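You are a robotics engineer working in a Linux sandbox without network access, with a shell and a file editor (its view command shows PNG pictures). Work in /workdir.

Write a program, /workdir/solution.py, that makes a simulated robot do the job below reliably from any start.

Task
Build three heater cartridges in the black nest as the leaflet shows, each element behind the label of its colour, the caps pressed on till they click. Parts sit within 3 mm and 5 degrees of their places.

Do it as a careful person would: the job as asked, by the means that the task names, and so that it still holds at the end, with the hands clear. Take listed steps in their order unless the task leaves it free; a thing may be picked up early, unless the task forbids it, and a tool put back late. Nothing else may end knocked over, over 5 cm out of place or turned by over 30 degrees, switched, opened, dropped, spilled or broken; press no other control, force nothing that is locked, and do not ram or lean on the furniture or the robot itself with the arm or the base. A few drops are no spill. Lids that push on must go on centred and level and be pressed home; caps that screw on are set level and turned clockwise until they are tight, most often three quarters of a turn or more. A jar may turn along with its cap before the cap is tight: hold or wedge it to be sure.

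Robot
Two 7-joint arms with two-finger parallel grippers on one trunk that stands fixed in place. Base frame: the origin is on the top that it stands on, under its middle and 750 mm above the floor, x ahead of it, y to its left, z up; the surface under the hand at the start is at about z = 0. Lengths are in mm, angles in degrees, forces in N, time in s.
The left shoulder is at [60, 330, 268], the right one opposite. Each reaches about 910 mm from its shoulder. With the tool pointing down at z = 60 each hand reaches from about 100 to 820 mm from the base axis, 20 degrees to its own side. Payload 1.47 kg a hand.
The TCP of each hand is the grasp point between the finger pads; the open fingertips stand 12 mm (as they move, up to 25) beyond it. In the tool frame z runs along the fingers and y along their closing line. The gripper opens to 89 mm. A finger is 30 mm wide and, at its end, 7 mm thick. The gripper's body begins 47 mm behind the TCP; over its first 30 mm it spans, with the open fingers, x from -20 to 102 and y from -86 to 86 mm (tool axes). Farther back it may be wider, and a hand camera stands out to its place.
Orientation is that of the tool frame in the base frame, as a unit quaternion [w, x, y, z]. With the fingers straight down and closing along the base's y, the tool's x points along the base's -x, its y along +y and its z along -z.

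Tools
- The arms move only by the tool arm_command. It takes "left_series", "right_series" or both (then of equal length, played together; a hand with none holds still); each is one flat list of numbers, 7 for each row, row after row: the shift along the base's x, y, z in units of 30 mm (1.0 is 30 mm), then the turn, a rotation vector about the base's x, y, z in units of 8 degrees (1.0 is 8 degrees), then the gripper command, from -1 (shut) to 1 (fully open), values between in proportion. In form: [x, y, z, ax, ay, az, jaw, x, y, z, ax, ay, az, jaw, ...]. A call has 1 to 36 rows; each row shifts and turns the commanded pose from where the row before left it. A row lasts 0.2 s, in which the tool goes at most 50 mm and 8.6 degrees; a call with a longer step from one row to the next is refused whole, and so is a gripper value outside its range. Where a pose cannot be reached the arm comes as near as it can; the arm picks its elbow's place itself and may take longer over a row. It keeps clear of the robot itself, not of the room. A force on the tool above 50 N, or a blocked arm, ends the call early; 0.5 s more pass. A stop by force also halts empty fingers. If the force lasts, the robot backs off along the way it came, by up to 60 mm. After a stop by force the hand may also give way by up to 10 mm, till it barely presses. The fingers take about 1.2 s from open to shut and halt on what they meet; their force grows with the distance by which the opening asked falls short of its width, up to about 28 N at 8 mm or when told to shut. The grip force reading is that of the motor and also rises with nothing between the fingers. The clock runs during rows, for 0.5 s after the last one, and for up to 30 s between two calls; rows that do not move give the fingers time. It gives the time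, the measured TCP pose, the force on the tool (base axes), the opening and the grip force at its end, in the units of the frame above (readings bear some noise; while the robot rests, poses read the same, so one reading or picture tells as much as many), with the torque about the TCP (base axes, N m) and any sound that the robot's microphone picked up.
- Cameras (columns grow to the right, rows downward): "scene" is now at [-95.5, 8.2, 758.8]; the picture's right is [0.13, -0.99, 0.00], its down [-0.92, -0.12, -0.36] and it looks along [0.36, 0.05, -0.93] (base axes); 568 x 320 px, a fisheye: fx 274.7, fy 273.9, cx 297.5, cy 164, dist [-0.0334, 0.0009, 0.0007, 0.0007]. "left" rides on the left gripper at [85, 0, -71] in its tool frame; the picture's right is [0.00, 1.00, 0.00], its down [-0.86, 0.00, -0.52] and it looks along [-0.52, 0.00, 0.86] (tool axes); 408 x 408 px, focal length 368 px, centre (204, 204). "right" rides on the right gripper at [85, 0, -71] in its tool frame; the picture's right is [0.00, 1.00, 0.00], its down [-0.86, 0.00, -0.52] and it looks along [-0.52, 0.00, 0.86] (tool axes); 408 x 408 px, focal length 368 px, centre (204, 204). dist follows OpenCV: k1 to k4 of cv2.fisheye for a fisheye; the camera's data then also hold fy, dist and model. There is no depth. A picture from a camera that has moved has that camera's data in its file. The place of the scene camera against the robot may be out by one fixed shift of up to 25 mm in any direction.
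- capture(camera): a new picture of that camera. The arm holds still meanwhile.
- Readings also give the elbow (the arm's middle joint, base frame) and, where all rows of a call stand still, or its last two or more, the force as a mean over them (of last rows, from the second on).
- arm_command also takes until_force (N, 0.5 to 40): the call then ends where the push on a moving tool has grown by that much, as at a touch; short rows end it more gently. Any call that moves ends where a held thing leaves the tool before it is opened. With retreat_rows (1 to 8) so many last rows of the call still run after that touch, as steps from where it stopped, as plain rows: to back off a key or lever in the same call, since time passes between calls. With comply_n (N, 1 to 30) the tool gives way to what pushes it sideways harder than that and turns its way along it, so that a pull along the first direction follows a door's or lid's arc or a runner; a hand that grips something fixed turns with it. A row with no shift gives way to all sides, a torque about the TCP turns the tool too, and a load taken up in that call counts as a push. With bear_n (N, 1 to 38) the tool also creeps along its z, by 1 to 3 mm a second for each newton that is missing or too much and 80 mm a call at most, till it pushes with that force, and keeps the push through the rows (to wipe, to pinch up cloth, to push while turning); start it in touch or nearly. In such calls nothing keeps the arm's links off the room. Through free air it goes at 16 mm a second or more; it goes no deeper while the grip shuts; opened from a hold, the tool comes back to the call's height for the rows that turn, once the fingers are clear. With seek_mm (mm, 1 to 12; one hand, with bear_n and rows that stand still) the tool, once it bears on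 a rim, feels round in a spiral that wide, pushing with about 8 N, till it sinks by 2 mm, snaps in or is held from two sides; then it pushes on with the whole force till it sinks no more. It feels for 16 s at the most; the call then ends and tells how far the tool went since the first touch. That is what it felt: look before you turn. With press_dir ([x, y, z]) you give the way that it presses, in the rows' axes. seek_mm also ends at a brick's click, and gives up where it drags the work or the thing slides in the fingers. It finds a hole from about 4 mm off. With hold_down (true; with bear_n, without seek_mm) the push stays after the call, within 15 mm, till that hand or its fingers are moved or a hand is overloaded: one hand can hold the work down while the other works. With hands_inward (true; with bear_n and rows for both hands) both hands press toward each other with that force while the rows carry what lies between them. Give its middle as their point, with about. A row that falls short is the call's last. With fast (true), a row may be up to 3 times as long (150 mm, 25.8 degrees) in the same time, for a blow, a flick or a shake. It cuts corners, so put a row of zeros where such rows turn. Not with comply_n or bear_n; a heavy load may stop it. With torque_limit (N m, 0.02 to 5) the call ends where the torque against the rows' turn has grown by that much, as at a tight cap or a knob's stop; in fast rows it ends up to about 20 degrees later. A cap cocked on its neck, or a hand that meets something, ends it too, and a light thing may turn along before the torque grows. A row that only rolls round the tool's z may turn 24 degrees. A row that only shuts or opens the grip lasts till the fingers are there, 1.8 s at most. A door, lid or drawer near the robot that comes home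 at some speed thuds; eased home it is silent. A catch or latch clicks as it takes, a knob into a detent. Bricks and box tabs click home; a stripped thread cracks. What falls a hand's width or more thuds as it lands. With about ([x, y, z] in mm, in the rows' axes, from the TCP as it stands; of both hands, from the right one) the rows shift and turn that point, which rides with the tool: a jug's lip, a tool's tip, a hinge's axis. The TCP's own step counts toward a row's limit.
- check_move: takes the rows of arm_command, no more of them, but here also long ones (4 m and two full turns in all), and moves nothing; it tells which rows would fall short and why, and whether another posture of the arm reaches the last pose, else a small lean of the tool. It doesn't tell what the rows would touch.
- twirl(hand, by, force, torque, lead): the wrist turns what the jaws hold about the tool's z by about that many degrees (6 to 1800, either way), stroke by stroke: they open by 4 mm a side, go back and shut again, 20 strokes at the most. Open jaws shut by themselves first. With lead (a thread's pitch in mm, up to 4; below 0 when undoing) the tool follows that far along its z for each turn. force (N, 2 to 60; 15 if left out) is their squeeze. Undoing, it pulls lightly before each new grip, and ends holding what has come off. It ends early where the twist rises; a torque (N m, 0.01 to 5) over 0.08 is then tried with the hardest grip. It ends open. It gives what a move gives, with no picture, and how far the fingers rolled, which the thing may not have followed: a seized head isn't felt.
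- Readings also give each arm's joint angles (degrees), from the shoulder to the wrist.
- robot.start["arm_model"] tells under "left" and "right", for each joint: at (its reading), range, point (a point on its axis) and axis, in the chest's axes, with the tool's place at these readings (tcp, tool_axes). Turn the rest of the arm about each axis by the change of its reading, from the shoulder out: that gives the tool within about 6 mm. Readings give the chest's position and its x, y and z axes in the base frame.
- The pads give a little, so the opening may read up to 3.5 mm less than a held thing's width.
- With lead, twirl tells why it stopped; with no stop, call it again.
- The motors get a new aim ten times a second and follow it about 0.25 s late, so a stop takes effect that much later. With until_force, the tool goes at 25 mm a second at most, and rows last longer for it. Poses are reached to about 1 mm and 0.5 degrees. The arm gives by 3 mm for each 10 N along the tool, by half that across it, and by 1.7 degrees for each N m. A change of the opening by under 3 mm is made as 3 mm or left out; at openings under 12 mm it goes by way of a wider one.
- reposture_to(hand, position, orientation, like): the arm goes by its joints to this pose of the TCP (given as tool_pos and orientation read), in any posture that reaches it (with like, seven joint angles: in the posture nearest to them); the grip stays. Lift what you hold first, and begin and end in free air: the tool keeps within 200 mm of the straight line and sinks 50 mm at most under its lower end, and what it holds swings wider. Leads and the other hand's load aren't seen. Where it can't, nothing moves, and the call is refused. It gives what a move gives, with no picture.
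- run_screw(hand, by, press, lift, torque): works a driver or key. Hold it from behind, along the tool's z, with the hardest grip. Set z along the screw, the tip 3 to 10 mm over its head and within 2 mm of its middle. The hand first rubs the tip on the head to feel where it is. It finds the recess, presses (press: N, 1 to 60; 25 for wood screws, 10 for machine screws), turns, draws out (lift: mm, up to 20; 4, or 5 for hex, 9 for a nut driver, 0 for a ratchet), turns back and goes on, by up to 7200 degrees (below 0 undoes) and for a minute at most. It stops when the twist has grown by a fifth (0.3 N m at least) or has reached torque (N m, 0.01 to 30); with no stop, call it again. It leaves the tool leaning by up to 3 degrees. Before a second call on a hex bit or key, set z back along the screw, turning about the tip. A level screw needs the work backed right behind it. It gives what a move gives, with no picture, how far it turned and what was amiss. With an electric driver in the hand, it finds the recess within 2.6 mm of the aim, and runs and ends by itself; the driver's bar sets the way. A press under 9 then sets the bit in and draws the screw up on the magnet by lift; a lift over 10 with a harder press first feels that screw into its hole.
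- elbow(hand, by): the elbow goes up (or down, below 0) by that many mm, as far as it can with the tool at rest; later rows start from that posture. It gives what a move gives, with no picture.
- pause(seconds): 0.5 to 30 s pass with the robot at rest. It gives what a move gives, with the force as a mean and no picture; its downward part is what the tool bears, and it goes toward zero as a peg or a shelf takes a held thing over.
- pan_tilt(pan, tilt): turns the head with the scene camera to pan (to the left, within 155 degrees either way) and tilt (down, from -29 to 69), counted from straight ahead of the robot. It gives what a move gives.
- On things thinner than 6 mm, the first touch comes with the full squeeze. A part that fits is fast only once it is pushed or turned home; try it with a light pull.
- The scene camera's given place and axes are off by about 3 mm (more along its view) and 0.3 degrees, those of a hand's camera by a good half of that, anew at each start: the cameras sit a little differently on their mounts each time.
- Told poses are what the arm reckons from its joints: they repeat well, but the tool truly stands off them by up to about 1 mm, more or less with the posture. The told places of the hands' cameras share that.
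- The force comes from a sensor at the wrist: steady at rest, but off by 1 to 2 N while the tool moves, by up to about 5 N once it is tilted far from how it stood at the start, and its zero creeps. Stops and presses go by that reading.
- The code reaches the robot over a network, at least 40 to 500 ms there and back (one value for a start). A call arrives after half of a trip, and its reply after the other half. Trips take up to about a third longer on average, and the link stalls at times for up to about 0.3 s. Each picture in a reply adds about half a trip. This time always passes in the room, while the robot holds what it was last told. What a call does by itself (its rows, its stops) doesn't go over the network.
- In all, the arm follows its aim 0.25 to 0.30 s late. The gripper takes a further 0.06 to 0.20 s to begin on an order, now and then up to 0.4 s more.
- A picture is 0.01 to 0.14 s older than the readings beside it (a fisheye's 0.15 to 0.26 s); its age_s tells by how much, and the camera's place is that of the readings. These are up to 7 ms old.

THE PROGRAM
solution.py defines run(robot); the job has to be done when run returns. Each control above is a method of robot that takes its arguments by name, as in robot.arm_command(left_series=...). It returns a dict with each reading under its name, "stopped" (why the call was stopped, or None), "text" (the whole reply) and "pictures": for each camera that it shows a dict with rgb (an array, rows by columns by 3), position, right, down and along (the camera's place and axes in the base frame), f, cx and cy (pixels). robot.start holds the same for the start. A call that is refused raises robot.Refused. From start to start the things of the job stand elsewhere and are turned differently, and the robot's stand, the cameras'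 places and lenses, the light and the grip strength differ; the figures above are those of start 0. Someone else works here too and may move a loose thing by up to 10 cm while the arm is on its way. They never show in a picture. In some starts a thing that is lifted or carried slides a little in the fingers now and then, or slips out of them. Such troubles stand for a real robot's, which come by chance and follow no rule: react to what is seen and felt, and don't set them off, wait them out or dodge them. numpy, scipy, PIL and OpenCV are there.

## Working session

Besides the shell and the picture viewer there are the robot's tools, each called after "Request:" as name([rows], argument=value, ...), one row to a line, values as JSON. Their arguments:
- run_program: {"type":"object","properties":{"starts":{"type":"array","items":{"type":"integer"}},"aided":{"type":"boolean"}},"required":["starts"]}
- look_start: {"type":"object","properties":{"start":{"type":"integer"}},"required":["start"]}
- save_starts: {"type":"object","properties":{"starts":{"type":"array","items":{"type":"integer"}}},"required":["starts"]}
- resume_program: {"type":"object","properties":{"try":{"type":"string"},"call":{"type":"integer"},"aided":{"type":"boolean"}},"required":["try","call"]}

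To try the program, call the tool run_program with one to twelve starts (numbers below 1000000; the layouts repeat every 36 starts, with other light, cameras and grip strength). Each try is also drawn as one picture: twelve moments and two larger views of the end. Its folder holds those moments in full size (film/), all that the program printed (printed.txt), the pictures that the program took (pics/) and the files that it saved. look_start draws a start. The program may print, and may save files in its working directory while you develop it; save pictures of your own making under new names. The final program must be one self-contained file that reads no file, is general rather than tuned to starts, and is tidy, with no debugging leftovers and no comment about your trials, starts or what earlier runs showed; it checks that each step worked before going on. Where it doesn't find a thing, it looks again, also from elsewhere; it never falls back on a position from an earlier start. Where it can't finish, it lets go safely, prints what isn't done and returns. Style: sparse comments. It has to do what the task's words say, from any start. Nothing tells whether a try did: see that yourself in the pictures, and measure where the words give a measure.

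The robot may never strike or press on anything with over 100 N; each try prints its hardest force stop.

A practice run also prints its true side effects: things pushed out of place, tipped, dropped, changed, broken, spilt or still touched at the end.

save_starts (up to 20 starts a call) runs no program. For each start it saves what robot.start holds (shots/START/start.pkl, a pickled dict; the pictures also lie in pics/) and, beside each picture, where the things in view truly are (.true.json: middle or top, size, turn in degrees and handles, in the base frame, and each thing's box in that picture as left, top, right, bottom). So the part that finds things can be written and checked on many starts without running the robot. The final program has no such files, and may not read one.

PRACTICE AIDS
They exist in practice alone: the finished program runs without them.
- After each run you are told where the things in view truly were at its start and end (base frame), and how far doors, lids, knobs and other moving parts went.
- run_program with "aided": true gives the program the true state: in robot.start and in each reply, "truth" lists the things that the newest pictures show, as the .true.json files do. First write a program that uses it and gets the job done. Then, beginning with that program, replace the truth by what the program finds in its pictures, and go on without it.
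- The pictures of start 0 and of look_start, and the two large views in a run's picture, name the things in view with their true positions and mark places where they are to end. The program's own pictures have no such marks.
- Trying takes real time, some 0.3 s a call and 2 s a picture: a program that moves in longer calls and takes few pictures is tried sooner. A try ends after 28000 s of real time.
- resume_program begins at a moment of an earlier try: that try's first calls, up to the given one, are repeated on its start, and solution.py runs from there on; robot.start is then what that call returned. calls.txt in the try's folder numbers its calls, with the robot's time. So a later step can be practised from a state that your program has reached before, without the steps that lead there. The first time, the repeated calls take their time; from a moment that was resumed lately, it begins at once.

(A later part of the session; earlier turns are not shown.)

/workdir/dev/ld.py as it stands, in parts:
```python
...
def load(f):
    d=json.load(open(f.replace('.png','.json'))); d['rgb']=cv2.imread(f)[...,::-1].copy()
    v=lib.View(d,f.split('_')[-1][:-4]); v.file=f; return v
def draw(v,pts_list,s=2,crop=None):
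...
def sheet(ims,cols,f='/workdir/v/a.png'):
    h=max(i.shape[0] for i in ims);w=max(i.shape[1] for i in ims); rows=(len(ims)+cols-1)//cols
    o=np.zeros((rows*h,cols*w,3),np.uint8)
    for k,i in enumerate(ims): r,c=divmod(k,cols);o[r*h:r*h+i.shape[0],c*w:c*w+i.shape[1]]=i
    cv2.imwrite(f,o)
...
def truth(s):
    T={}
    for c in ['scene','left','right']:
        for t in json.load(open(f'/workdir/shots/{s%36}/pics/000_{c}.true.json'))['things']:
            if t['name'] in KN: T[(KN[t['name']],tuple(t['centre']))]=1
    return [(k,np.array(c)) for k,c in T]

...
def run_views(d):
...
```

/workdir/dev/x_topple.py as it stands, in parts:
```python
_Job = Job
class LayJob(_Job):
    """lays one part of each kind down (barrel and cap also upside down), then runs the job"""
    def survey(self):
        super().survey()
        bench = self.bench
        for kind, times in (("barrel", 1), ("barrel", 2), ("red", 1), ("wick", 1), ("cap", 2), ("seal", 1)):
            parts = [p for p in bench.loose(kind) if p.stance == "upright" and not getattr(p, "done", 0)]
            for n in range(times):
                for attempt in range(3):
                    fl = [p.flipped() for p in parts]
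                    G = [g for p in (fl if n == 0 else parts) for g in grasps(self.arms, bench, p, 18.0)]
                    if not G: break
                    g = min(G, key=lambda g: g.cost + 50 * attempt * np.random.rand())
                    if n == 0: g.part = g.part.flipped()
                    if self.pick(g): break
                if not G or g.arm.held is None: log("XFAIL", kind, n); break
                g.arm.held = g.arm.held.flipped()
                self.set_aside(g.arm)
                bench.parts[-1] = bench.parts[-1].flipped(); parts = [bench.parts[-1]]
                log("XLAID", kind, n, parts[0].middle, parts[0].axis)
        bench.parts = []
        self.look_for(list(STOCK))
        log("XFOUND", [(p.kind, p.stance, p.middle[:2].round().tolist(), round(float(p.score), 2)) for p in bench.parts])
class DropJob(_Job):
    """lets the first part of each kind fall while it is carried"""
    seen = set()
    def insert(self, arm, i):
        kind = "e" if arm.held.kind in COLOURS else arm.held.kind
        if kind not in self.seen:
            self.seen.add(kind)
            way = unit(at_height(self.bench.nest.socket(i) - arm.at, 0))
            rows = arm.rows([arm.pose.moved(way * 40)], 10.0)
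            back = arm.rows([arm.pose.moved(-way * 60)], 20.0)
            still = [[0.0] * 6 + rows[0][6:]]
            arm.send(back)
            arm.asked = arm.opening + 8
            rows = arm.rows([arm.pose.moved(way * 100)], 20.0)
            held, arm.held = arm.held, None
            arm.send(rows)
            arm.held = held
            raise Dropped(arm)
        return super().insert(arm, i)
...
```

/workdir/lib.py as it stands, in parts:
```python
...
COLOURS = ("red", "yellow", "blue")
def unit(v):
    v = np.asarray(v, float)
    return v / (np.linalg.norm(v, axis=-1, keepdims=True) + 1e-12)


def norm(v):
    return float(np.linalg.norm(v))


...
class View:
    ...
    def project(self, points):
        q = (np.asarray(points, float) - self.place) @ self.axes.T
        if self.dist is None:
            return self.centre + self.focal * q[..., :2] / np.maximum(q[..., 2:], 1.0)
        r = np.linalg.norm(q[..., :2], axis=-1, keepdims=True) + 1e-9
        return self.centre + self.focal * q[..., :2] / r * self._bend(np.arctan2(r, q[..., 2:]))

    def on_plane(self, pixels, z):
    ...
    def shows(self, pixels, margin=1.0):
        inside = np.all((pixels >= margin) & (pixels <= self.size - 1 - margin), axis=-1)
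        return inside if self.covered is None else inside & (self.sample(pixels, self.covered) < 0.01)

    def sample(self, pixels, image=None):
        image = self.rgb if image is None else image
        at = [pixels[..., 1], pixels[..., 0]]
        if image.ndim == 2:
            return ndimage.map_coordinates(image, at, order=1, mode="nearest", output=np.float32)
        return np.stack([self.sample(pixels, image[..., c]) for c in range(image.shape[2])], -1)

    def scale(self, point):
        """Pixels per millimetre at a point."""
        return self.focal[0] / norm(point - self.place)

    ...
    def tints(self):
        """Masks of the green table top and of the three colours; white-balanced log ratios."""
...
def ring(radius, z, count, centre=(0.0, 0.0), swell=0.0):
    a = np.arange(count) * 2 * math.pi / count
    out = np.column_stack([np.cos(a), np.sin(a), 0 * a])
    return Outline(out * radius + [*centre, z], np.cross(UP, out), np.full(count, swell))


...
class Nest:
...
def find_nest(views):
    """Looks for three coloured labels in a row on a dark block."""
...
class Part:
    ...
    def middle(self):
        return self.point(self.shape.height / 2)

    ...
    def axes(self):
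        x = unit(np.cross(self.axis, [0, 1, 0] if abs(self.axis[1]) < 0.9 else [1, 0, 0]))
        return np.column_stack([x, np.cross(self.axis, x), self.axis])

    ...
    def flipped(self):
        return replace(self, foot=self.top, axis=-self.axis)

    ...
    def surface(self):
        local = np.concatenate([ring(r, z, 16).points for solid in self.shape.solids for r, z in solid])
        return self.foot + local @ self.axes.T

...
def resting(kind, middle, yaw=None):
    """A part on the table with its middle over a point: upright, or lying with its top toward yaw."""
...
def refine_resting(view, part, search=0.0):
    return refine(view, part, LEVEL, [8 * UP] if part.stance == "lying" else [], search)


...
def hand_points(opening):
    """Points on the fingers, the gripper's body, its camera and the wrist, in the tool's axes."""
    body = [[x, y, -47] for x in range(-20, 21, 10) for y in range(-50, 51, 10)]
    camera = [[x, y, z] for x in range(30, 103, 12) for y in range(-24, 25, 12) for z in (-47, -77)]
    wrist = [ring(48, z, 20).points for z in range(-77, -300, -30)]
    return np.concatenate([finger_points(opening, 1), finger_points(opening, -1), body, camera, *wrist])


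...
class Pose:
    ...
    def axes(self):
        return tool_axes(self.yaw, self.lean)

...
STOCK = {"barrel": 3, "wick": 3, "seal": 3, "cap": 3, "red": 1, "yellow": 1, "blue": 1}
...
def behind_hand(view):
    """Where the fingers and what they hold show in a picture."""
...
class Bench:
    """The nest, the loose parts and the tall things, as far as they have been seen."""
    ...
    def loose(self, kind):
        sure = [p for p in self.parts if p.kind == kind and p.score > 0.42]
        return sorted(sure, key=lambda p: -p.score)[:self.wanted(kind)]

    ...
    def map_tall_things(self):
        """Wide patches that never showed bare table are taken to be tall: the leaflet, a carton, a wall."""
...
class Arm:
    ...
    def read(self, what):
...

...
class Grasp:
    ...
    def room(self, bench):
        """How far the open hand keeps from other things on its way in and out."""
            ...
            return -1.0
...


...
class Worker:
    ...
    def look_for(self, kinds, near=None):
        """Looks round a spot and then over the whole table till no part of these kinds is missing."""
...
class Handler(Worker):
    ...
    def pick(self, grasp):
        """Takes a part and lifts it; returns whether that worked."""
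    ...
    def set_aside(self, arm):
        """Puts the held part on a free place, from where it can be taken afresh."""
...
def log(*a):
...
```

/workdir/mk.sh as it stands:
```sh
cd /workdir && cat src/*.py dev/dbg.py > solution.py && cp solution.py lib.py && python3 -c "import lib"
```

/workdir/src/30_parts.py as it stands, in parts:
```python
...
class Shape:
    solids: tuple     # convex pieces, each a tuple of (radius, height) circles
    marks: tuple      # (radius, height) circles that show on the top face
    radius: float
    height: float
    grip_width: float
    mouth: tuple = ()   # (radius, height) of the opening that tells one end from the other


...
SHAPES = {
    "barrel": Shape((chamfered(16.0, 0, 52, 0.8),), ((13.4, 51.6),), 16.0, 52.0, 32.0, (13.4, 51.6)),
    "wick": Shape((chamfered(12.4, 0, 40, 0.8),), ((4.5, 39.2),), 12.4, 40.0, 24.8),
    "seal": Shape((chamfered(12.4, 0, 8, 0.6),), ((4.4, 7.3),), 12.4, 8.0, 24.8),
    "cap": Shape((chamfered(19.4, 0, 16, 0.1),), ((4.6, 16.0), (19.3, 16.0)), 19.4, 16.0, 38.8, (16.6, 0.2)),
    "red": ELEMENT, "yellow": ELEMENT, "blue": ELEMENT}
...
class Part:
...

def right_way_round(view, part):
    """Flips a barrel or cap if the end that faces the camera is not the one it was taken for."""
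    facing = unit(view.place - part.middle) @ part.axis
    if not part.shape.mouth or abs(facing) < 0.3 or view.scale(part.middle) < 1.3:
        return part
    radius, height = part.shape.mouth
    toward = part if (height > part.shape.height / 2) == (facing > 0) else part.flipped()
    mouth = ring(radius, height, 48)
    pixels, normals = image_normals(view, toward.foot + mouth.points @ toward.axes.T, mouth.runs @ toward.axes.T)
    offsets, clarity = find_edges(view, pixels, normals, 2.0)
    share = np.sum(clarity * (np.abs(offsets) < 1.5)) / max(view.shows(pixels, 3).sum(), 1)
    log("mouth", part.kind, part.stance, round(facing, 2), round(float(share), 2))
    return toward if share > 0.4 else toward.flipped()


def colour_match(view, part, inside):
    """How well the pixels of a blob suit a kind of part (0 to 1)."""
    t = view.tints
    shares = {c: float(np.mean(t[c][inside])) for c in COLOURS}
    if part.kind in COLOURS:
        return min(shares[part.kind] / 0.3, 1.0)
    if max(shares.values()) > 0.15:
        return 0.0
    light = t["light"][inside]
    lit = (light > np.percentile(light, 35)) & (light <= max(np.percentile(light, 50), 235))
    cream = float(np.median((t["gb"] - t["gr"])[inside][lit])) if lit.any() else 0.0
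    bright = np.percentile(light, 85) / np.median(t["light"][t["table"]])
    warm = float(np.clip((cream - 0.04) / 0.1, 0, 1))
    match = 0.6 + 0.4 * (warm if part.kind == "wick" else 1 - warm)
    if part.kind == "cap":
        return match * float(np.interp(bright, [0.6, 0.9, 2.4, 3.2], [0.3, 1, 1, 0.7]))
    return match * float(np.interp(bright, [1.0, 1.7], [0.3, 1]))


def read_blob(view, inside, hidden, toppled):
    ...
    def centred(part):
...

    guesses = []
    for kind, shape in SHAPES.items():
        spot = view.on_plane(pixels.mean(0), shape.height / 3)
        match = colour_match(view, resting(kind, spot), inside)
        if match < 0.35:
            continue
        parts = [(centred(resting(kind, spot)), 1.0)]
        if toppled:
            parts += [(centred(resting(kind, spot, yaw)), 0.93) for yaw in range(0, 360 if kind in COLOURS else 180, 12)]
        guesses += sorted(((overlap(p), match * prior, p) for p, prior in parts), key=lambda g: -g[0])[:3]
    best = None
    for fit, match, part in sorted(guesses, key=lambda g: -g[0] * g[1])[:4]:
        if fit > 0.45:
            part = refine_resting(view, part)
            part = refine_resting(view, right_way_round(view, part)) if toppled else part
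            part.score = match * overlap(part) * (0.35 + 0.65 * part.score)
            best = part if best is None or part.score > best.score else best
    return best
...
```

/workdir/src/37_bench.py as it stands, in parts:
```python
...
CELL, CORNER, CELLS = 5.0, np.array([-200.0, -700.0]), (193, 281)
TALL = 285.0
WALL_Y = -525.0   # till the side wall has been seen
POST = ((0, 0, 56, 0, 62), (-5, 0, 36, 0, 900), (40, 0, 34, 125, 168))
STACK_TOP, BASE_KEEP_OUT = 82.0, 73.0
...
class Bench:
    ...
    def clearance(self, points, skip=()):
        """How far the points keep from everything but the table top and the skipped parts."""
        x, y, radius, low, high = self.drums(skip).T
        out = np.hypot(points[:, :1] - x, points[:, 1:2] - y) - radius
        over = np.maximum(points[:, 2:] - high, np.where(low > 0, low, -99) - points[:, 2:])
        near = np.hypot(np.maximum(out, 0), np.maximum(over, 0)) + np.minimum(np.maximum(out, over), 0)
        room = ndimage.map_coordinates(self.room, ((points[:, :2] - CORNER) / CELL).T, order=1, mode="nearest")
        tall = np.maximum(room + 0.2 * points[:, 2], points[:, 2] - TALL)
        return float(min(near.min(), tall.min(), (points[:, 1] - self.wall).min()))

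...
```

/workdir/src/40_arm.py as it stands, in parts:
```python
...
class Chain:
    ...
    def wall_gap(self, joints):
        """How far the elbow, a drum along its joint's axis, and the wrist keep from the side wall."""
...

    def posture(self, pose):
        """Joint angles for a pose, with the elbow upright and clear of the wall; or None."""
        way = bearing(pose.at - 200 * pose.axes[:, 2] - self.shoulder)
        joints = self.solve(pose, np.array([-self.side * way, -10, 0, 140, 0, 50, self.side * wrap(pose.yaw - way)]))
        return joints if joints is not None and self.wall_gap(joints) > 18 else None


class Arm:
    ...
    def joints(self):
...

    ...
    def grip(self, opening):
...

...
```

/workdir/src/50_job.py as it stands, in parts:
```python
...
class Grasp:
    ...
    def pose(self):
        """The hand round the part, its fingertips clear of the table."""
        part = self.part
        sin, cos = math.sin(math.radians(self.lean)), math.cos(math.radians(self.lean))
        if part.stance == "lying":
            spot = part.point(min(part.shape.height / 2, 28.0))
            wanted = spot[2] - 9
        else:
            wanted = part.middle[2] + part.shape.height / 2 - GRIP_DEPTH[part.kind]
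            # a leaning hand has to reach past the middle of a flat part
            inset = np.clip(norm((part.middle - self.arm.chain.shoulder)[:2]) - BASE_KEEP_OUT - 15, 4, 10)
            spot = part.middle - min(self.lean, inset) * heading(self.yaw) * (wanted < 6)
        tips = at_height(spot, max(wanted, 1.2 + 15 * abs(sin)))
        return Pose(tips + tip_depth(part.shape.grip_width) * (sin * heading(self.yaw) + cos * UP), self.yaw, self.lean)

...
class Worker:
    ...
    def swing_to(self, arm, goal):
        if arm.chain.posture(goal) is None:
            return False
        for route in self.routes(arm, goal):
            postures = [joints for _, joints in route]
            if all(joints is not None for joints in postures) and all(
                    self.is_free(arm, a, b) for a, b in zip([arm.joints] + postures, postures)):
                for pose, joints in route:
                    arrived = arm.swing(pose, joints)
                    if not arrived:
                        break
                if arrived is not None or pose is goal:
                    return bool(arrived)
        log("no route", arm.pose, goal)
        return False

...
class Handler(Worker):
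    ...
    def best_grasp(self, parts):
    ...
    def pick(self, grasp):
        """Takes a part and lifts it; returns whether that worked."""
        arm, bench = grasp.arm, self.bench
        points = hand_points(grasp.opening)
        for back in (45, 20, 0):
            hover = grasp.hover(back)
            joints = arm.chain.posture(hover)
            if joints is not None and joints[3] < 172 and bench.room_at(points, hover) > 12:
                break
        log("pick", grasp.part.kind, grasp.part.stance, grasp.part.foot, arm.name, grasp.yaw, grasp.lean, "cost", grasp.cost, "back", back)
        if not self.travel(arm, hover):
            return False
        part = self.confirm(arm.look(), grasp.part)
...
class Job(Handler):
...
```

View /workdir/v/a.png

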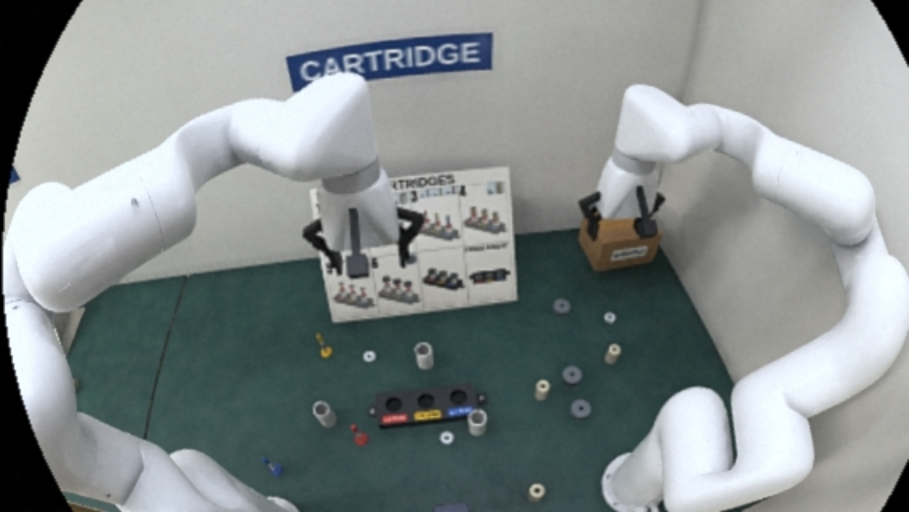

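```bash
cd /workdir/dev; cat > t_tall.py <<'E'
from ld import *
import pickle,re
s=load('/workdir/shots/14/pics/000_scene.png')
print(s.on_plane(np.array([[447/2,97/2]]),265), s.on_plane(np.array([[460/2,265/2]]),0))
ims=[]
for st in (14,29,32,33,31,16,12,2):
    d=f'/workdir/runs/016_start{st}'
    V=run_views(d); L=open(d+'/log.txt').read()
    m=re.search(r"calibrated left.*array\(\[(.*?)\]\), yaw=np.float64\((.*?)\), colours=(\(.*?\))",L)
    b=lib.Bench([np.array([60,330,268.]),np.array([60,-330,268.])]); b.nest=lib.Nest(np.array(eval(m[1])),float(m[2]),eval(m[3]))
    for v in V[:18]:
        table=v.tints['table'].astype(np.float32); px=v.project(b.cells)
        b.bare|=v.sample(px,table)*v.shows(px)*((b.cells-v.place)@v.axes[2]>20)>0.9
    b.map_tall_things()
    t=[t for c in ('scene','left','right') for t in json.load(open(f'/workdir/shots/{st}/pics/000_{c}.true.json'))['things'] if t['name']=='leaflet'][0]
    a=np.radians(t['yaw']); R=np.array([[np.cos(a),np.sin(a)],[-np.sin(a),np.cos(a)]])
    q=(b.cells[...,:2]-t['centre'][:2])@R.T; dist=np.linalg.norm(np.maximum(np.abs(q)-np.array(t['size'][:2])/2,0),axis=-1)
    near=(dist>0)&(dist<30)&(b.cells[...,0]<t['centre'][0]+40)
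    print(st,'room minus true dist: max',(b.room-dist)[near].max().round(1),'median',np.median((b.room-dist)[near]).round(1))
    im=np.zeros(b.room.shape+(3,),np.uint8); im[b.bare]=(0,90,0); im[b.room<0]=(0,0,160); im[dist==0,0]=255
    ims.append(cv2.resize(im[::-1,::-1],None,fx=1.3,fy=1.3,interpolation=cv2.INTER_NEAREST))
sheet(ims,4)
E
python3 t_tall.py
```

```text
[[686.03 204.19 265.  ]] [[532.59 211.48   0.  ]]
14 room minus true dist: max 14.3 median 6.8
29 room minus true dist: max 9.8 median 5.2
32 room minus true dist: max 7.8 median 2.0
33 room minus true dist: max 10.1 median 5.5
31 room minus true dist: max 11.4 median 5.2
16 room minus true dist: max 9.9 median 3.6
12 room minus true dist: max 13.0 median 5.0
2 room minus true dist: max 8.8 median 2.8
```

View /workdir/v/a.png

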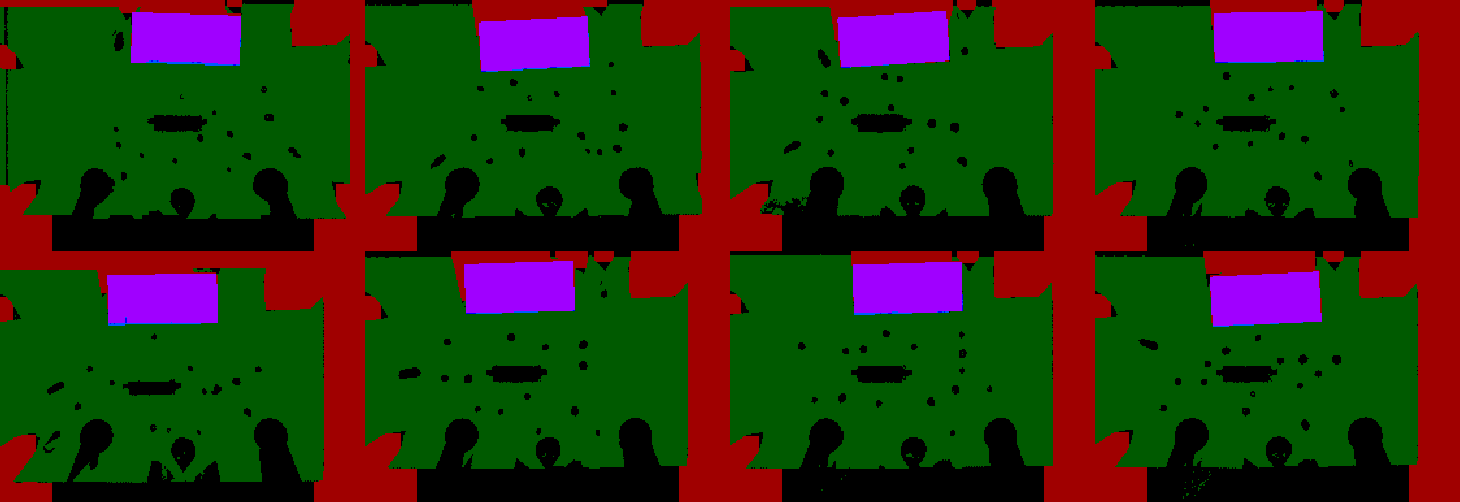

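```bash
cd /workdir/dev; cat > t_lay.py <<'E'
from ld import *
V=run_views('/workdir/runs/016_start0')
ims=[]
for name,p in (('cap?',[468,-490,8]),('cap',[368,-353,8]),('seal?',[204,78,4]),('barrelA',[413,227,16]),('barrelB',[427,-279,16])):
    p=np.array(p,float); c=[v for v in V if v.n>29 and v.shows(v.project(p),35) and (p-v.place)@v.axes[2]>0]
    c.sort(key=lambda v:-v.scale(p))
    for v in c[:5]:
        h=int(36*v.scale(p)); im=draw(v,[],3,(p,h)); im=cv2.resize(im,(220,220)); cv2.putText(im,f'{name} {v.n} {v.scale(p):.1f}',(2,14),0,.5,(0,255,255)); ims.append(im)
    ims+=[np.zeros((220,220,3),np.uint8)]*(5-len(c[:5]))
sheet(ims,5)
E
python3 t_lay.py; tail -5 ../runs/016_start0/printed.txt
```

```text
Stopped: there is no free place for the barrel
Not done: still to be fitted are 3 x barrel, 3 x wick, 3 x seal, 3 x cap, 1 x red, 1 x yellow, 1 x blue
```

View /workdir/v/a.png

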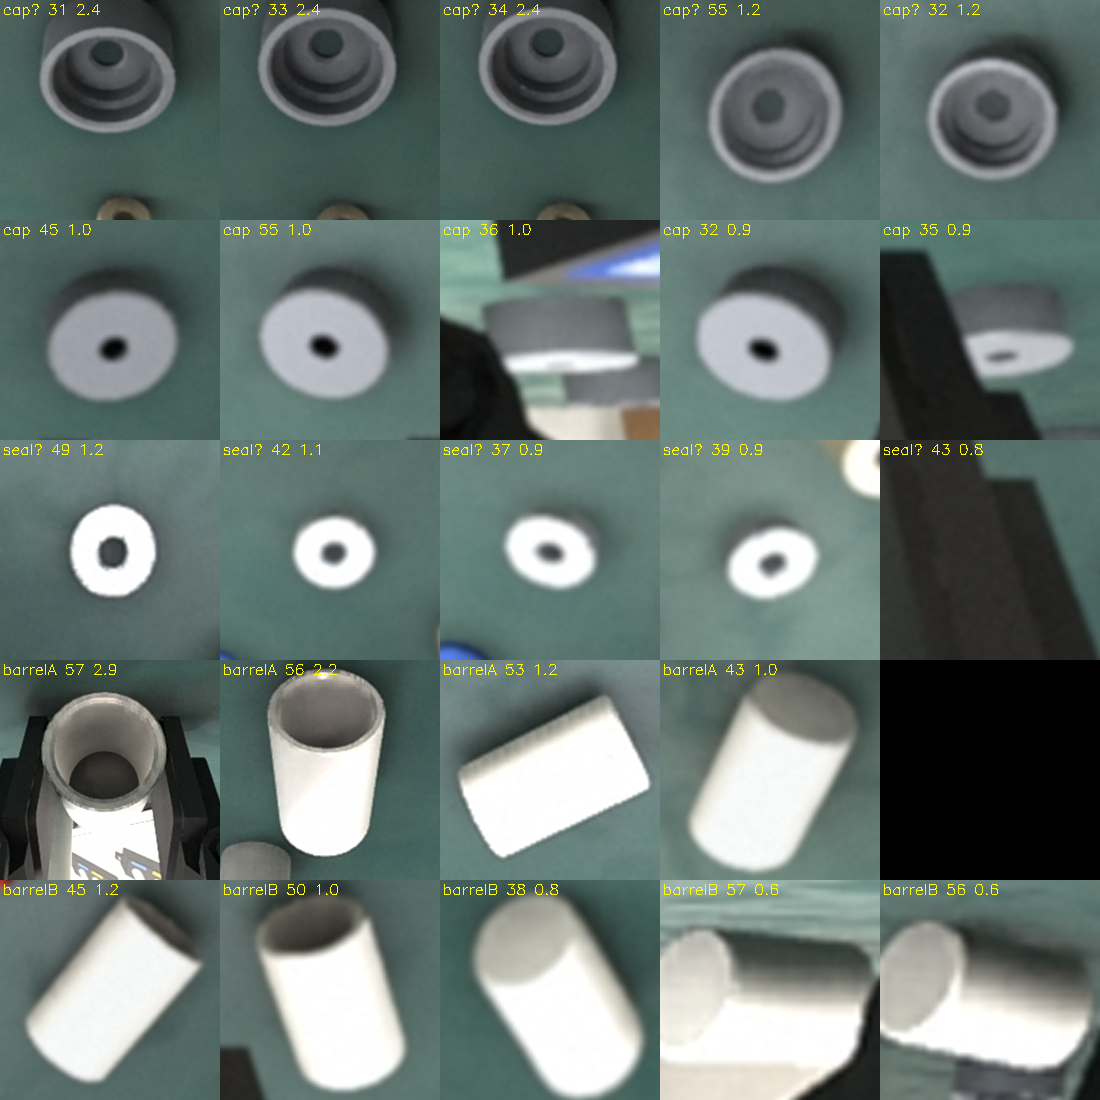

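```bash
cd /workdir/dev; cat > t_mouth.py <<'E'
from ld import *
import re
from dataclasses import replace
def feat(view,part,end):
    s=part.shape; z=s.height if end else 0
    def L(r): 
        p=part.foot+lib.ring(r,z,36).points@part.axes.T
        return view.sample(view.project(p),view.rgb.mean(-1))
    rim,ins=L(s.radius-1.5),L(s.radius-5.5)
    return np.median(np.log((rim+5)/(ins+5))), np.median(np.abs(np.log((rim+5)/(ins+5))))
def test(V,part,label,out,lo=0,hi=999):
    for v in V:
        if not lo<=v.n<=hi: continue
        px=v.project(part.surface())
        if (part.middle-v.place)@v.axes[2]<30 or not v.shows(px,4).all() or v.scale(part.middle)<0.8: continue
        if v.sample(px,lib.behind_hand(v).astype(np.float32)).max()>0: continue
        p=lib.refine_resting(v,part,5.0)
        f=lib.unit(v.place-p.middle)@p.axis
        if p.score<.5 or abs(f)<.3: continue
        is_mouth=(f>0)==(part.kind=='barrel')
        out.setdefault((part.kind,part.stance,'mouth' if is_mouth else 'closed'),[]).append((round(v.scale(p.middle),1),round(abs(f),1),*np.round(feat(v,p,f>0),2)))
out={}
V=run_views('/workdir/runs/016_start0')
test(V,lib.resting('cap',np.array([468,-490,0.])).flipped(),'',out,30)
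test(V,lib.resting('barrel',np.array([412,226.5,0.]),119),'',out,22,56)
test(V,lib.resting('barrel',np.array([427,-279,0.]),143),'',out,25)
for st in (12,14,16,29,31,32,33,2):
    d=f'/workdir/runs/016_start{st}'; V=run_views(d); L=open(d+'/log.txt').read()
    for k,c in truth(st):
        if k in('cap','barrel'): test(V,lib.resting(k,c),'',out,0,18 if k=='barrel' else 75)
    for m in re.finditer(r"PIC (\d+) \w+\n(?:mouth.*\n)*confirm (?:by edges )?(barrel) \[.*?\] \[(.*?)\]",L):
        test(V,lib.resting('barrel',np.array(m[3].split(),float)),'',out,int(m[1]),int(m[1]))
for k,v in out.items():
    a=np.array(v,float)
    if len(a)<9: print(k,a.tolist()); continue
    for lo,hi in((0.8,1.15),(1.15,1.6),(1.6,9)):
        b=a[(a[:,0]>=lo)&(a[:,0]<hi)]
        if len(b): print(k,lo,len(b),np.percentile(b[:,2],[0,5,50,95,100]),np.percentile(b[:,3],[0,5,50,95,100]))
E
python3 t_mouth.py
```

```text
('cap', 'inverted', 'mouth') [[1.2, 0.9, 0.4699999988079071, 0.4699999988079071], [1.2, 1.0, 0.46000000834465027, 0.46000000834465027]]
('barrel', 'lying', 'closed') [[1.0, 0.6, -0.019999999552965164, 0.11999999731779099]]
('barrel', 'lying', 'mouth') [[2.1, 0.8, 0.3799999952316284, 0.3799999952316284]]
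('barrel', 'upright', 'mouth') 0.8 44 [0.64 0.7  0.88 1.02 1.03] [0.64 0.7  0.88 1.02 1.03]
('barrel', 'upright', 'mouth') 1.15 17 [0.64 0.64 0.79 0.91 0.98] [0.64 0.64 0.79 0.91 0.98]
('barrel', 'upright', 'mouth') 1.6 31 [0.72 0.77 0.94 1.02 1.1 ] [0.72 0.77 0.94 1.02 1.1 ]
('cap', 'upright', 'closed') 0.8 71 [-0.1  -0.09 -0.04  0.03  0.04] [0.01 0.02 0.04 0.09 0.1 ]
('cap', 'upright', 'closed') 1.15 7 [-0.05 -0.04  0.01  0.02  0.02] [0.01 0.01 0.03 0.04 0.05]
('cap', 'upright', 'closed') 1.6 22 [-0.03 -0.02  0.    0.02  0.02] [0.01 0.01 0.02 0.03 0.04]
```

```bash
cd /workdir && cp -r src dev/src_v2 && python3 - <<'E'
import re
def sub(f,a,b):
    s=open('src/'+f).read(); assert s.count(a)==1,(f,a,s.count(a)); open('src/'+f,'w').write(s.replace(a,b))
# mouth test
sub('30_parts.py',"    mouth: tuple = ()   # (radius, height) of the opening that tells one end from the other\n","    mouth: int = 0    # which end of a cup is open: 1 for the top, -1 for the foot\n")
sub('30_parts.py',"32.0, (13.4, 51.6))","32.0, 1)")
sub('30_parts.py',"38.8, (16.6, 0.2))","38.8, -1)")
s=open('src/30_parts.py').read()
a=s.index('def right_way_round'); b=s.index('def colour_match')
s=s[:a]+'''def right_way_round(view, part):
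    """Flips a barrel or cap if need be: an open end is darker inside than on its rim."""
    shape, facing = part.shape, unit(view.place - part.middle) @ part.axis
    if not shape.mouth or abs(facing) < 0.3 or view.scale(part.middle) < 0.8:
        return part
    rings = [ring(shape.radius - inset, shape.height * (facing > 0), 36).points for inset in (1.5, 5.5)]
    rim, inside = (view.sample(view.project(part.foot + points @ part.axes.T)).mean(-1) + 5 for points in rings)
    is_open = np.median(rim / inside) > 1.2
    log("mouth", part.kind, part.stance, round(facing, 2), round(float(np.median(rim / inside)), 2))
    return part if is_open == (facing * shape.mouth > 0) else part.flipped()


'''+s[b:]
open('src/30_parts.py','w').write(s)
sub('30_parts.py',"""            parts += [(centred(resting(kind, spot, yaw)), 0.93) for yaw in range(0, 360 if kind in COLOURS else 180, 12)]
""","""            prior = 0.93 if shape.height > shape.radius else 0.75
            parts += [(centred(resting(kind, spot, yaw)), prior) for yaw in range(0, 360 if kind in COLOURS else 180, 12)]
""")
# tall things
sub('37_bench.py',"TALL = 285.0\n","LOW, TALL, SLOPE = 102.0, 285.0, 0.45   # above a carton's height there is only the leaflet, which leans back\n")
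sub('37_bench.py',"""        room = ndimage.map_coordinates(self.room, ((points[:, :2] - CORNER) / CELL).T, order=1, mode="nearest")
        tall = np.maximum(room + 0.2 * points[:, 2], points[:, 2] - TALL)
""","""        z = points[:, 2]
        spots = points[:, :2] - np.outer(SLOPE * z * (z > LOW), (1, 0))
        room = ndimage.map_coordinates(self.room, ((spots - CORNER) / CELL).T, order=1, mode="nearest")
        tall = np.maximum(room - 12, z - TALL)
""")
# postures and routes
sub('40_arm.py',"joints is not None and self.wall_gap(joints) > 18 else None","joints is not None and joints[5] > -10 and self.wall_gap(joints) > 18 else None")
sub('50_job.py',"""                if arrived is not None or pose is goal:
""","""                if arrived is not None:
""")
sub('50_job.py',"""        points = hand_points(grasp.opening)
        for back""","""        if arm.opening > grasp.opening + 3:
            arm.grip(grasp.opening)
        points = hand_points(grasp.opening)
        for back""")
sub('50_job.py',"""            inset = np.clip(norm((part.middle - self.arm.chain.shoulder)[:2]) - BASE_KEEP_OUT - 15, 4, 10)
""","""            spare = norm((part.middle - self.arm.chain.shoulder)[:2]) - BASE_KEEP_OUT - 15
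            inset = np.clip(spare, 4, 10 if part.stance == "upright" else 4)
""")
E
sh mk.sh; cat > dev/plan.py <<'E'
# offline: can every part of every layout be grasped, with the true leaflet and carton as tall things
from ld import *
import pickle,time
from scipy import ndimage
from multiprocessing import Pool
class R: pass
W=[759,690,546,702,651,645,603,645,645,546,630,705,540,633,636,606,558,702,750,645,651,606,735,657,699,696,726,609,624,591,705,549,555,546,636,585]
def job(s):
    r=R(); r.start=pickle.load(open(f'/workdir/shots/{s}/start.pkl','rb'))
    j=lib.Job(r); b=j.bench
    b.wall=-W[s]+8
    for x in j.arms: x.chain.wall=b.wall
    b.nest=lib.find_nest([load(f'/workdir/shots/{s}/pics/000_scene.png')]); j.nests={'left':b.nest,'right':b.nest}
    un=b.cells[...,0]>715
    for t in [t for c in ('scene','left','right') for t in json.load(open(f'/workdir/shots/{s}/pics/000_{c}.true.json'))['things'] if t['name'][:5] in('leafl','stock')]:
        a=np.radians(t['yaw']); Rm=np.array([[np.cos(a),np.sin(a)],[-np.sin(a),np.cos(a)]])
        un|=(np.abs((b.cells[...,:2]-t['centre'][:2])@Rm.T)<np.array(t['size'][:2])/2).all(-1)
    b.room=5*(ndimage.distance_transform_edt(~un)-ndimage.distance_transform_edt(un))
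    b.parts=[lib.resting(k,c) for k,c in truth(s)]
    return j
def one(s):
    j=job(s); b=j.bench; bad=[];t=time.time()
    for p in b.parts:
        G=j.best_grasp([p])
        if G is None: bad.append((p.kind,p.foot[:2].round().tolist(),None))
        elif G.room(b)<6 or (G.lean>0 and p.foot[0]>330): bad.append((p.kind,p.foot[:2].round().tolist(),G.arm.name,G.lean,round(G.room(b))))
    return s,len(b.parts),round(time.time()-t),bad
if __name__=='__main__':
    lib.log=lambda *a:0
    for r in Pool(6).imap(one,list(map(int,sys.argv[1:])) or range(36)):
        if r[3]: print(*r,flush=True)
E
nproc; cd dev; time python3 plan.py
```

```text
2
7 15 32 [('seal', [48.0, -230.0], 'right', 30, 2)]
10 14 31 [('wick', [67.0, -83.0], 'right', 0, 6)]
14 15 17 [('barrel', [585.0, 247.0], 'left', 15, 15)]
16 12 17 [('seal', [72.0, 37.0], 'right', 27, 6)]
32 13 30 [('wick', [348.0, 85.0], 'left', 0, 5), ('seal', [564.0, -198.0], 'right', 12, 15)]
34 15 21 [('wick', [354.0, 36.0], 'left', 0, 5)]
real	2m20.046s
user	4m34.189s
sys	0m0.250s
```

```bash
cd /workdir && python3 - <<'E'
def sub(f,a,b):
    s=open(f).read(); assert s.count(a)==1,(f,a,s.count(a)); open(f,'w').write(s.replace(a,b))
sub('src/50_job.py',"                if arrived is not None:\n","                if arrived is not None or (pose is goal and len(route) > 1):\n")
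s=open('dev/x_topple.py').read()
a=s.index('class LayJob'); b=s.index('class DropJob')
s=s[:a]+'''class LayJob(_Job):
    """lays parts down (barrel and cap also upside down), then runs the job"""
    hack = False
    def confirm(self, view, part):
        seen = super().confirm(view, part)
        if self.hack and seen is not None and seen.axis @ part.axis < 0:
            f = seen.flipped(); self.bench.parts[self.bench.parts.index(seen)] = f
            return f
        return seen
    def survey(self):
        super().survey()
        bench = self.bench
        done = []
        for kind, times in (("barrel", 1), ("barrel", 2), ("wick", 1), ("cap", 2), ("cap", 1)):
            parts = [p.flipped() for p in bench.loose(kind) if p.stance == "upright" and all(norm(p.middle - q) > 30 for q in done)]
            self.hack = True
            for n in range(times):
                for attempt in range(3):
                    g = self.best_grasp(parts)
                    if g is None or self.pick(g): break
                    self.failed.append(g)
                if g is None or g.arm.held is None: log("XFAIL", kind, n); break
                self.set_aside(g.arm)
                parts = [bench.parts[-1]]; done.append(parts[0].middle)
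                log("XLAID", kind, n, parts[0].middle, parts[0].axis)
        self.hack = False
        bench.parts = []
        self.look_for(list(STOCK))
        log("XFOUND", [(p.kind, p.stance, p.middle[:2].round().tolist(), round(float(p.score), 2)) for p in bench.parts])
'''+s[b:]
open('dev/x_topple.py','w').write(s)
E
sh mk.sh; cat lib.py dev/x_topple.py > solution.py; python3 -c "import solution"; cat > dev/st.sh <<'E'
#!/bin/sh
# one line of statistics per run folder
for d in "$@"; do f=$d/log.txt
echo "$d t=$(grep -o ' t [0-9.]*' $f | tail -1 | cut -c4-) gap $(sed -n '/^wall/,$p' $f | grep -o 'gap -\?[0-9]*' | awk '{print $2}' | sort -n | head -1) seeks $(grep -c ^SEEK $f) drop $(grep -c ^DROPPED $f) picks $(grep -c ^pick $f) aside $(grep -c ^aside $f) refused $(grep -c ^refused $f) noroute $(grep -c '^no route' $f) looked $(grep -c ^looked $f) thud $(grep -c thud $f) $(grep -o 'stops so far: [0-9]*, the hardest at [0-9]* N' $f | tail -1) $(grep -E '^(TROUBLE|Traceback)' $f | head -2)"
done
E
chmod +x dev/st.sh
```

```text
(no output)
```

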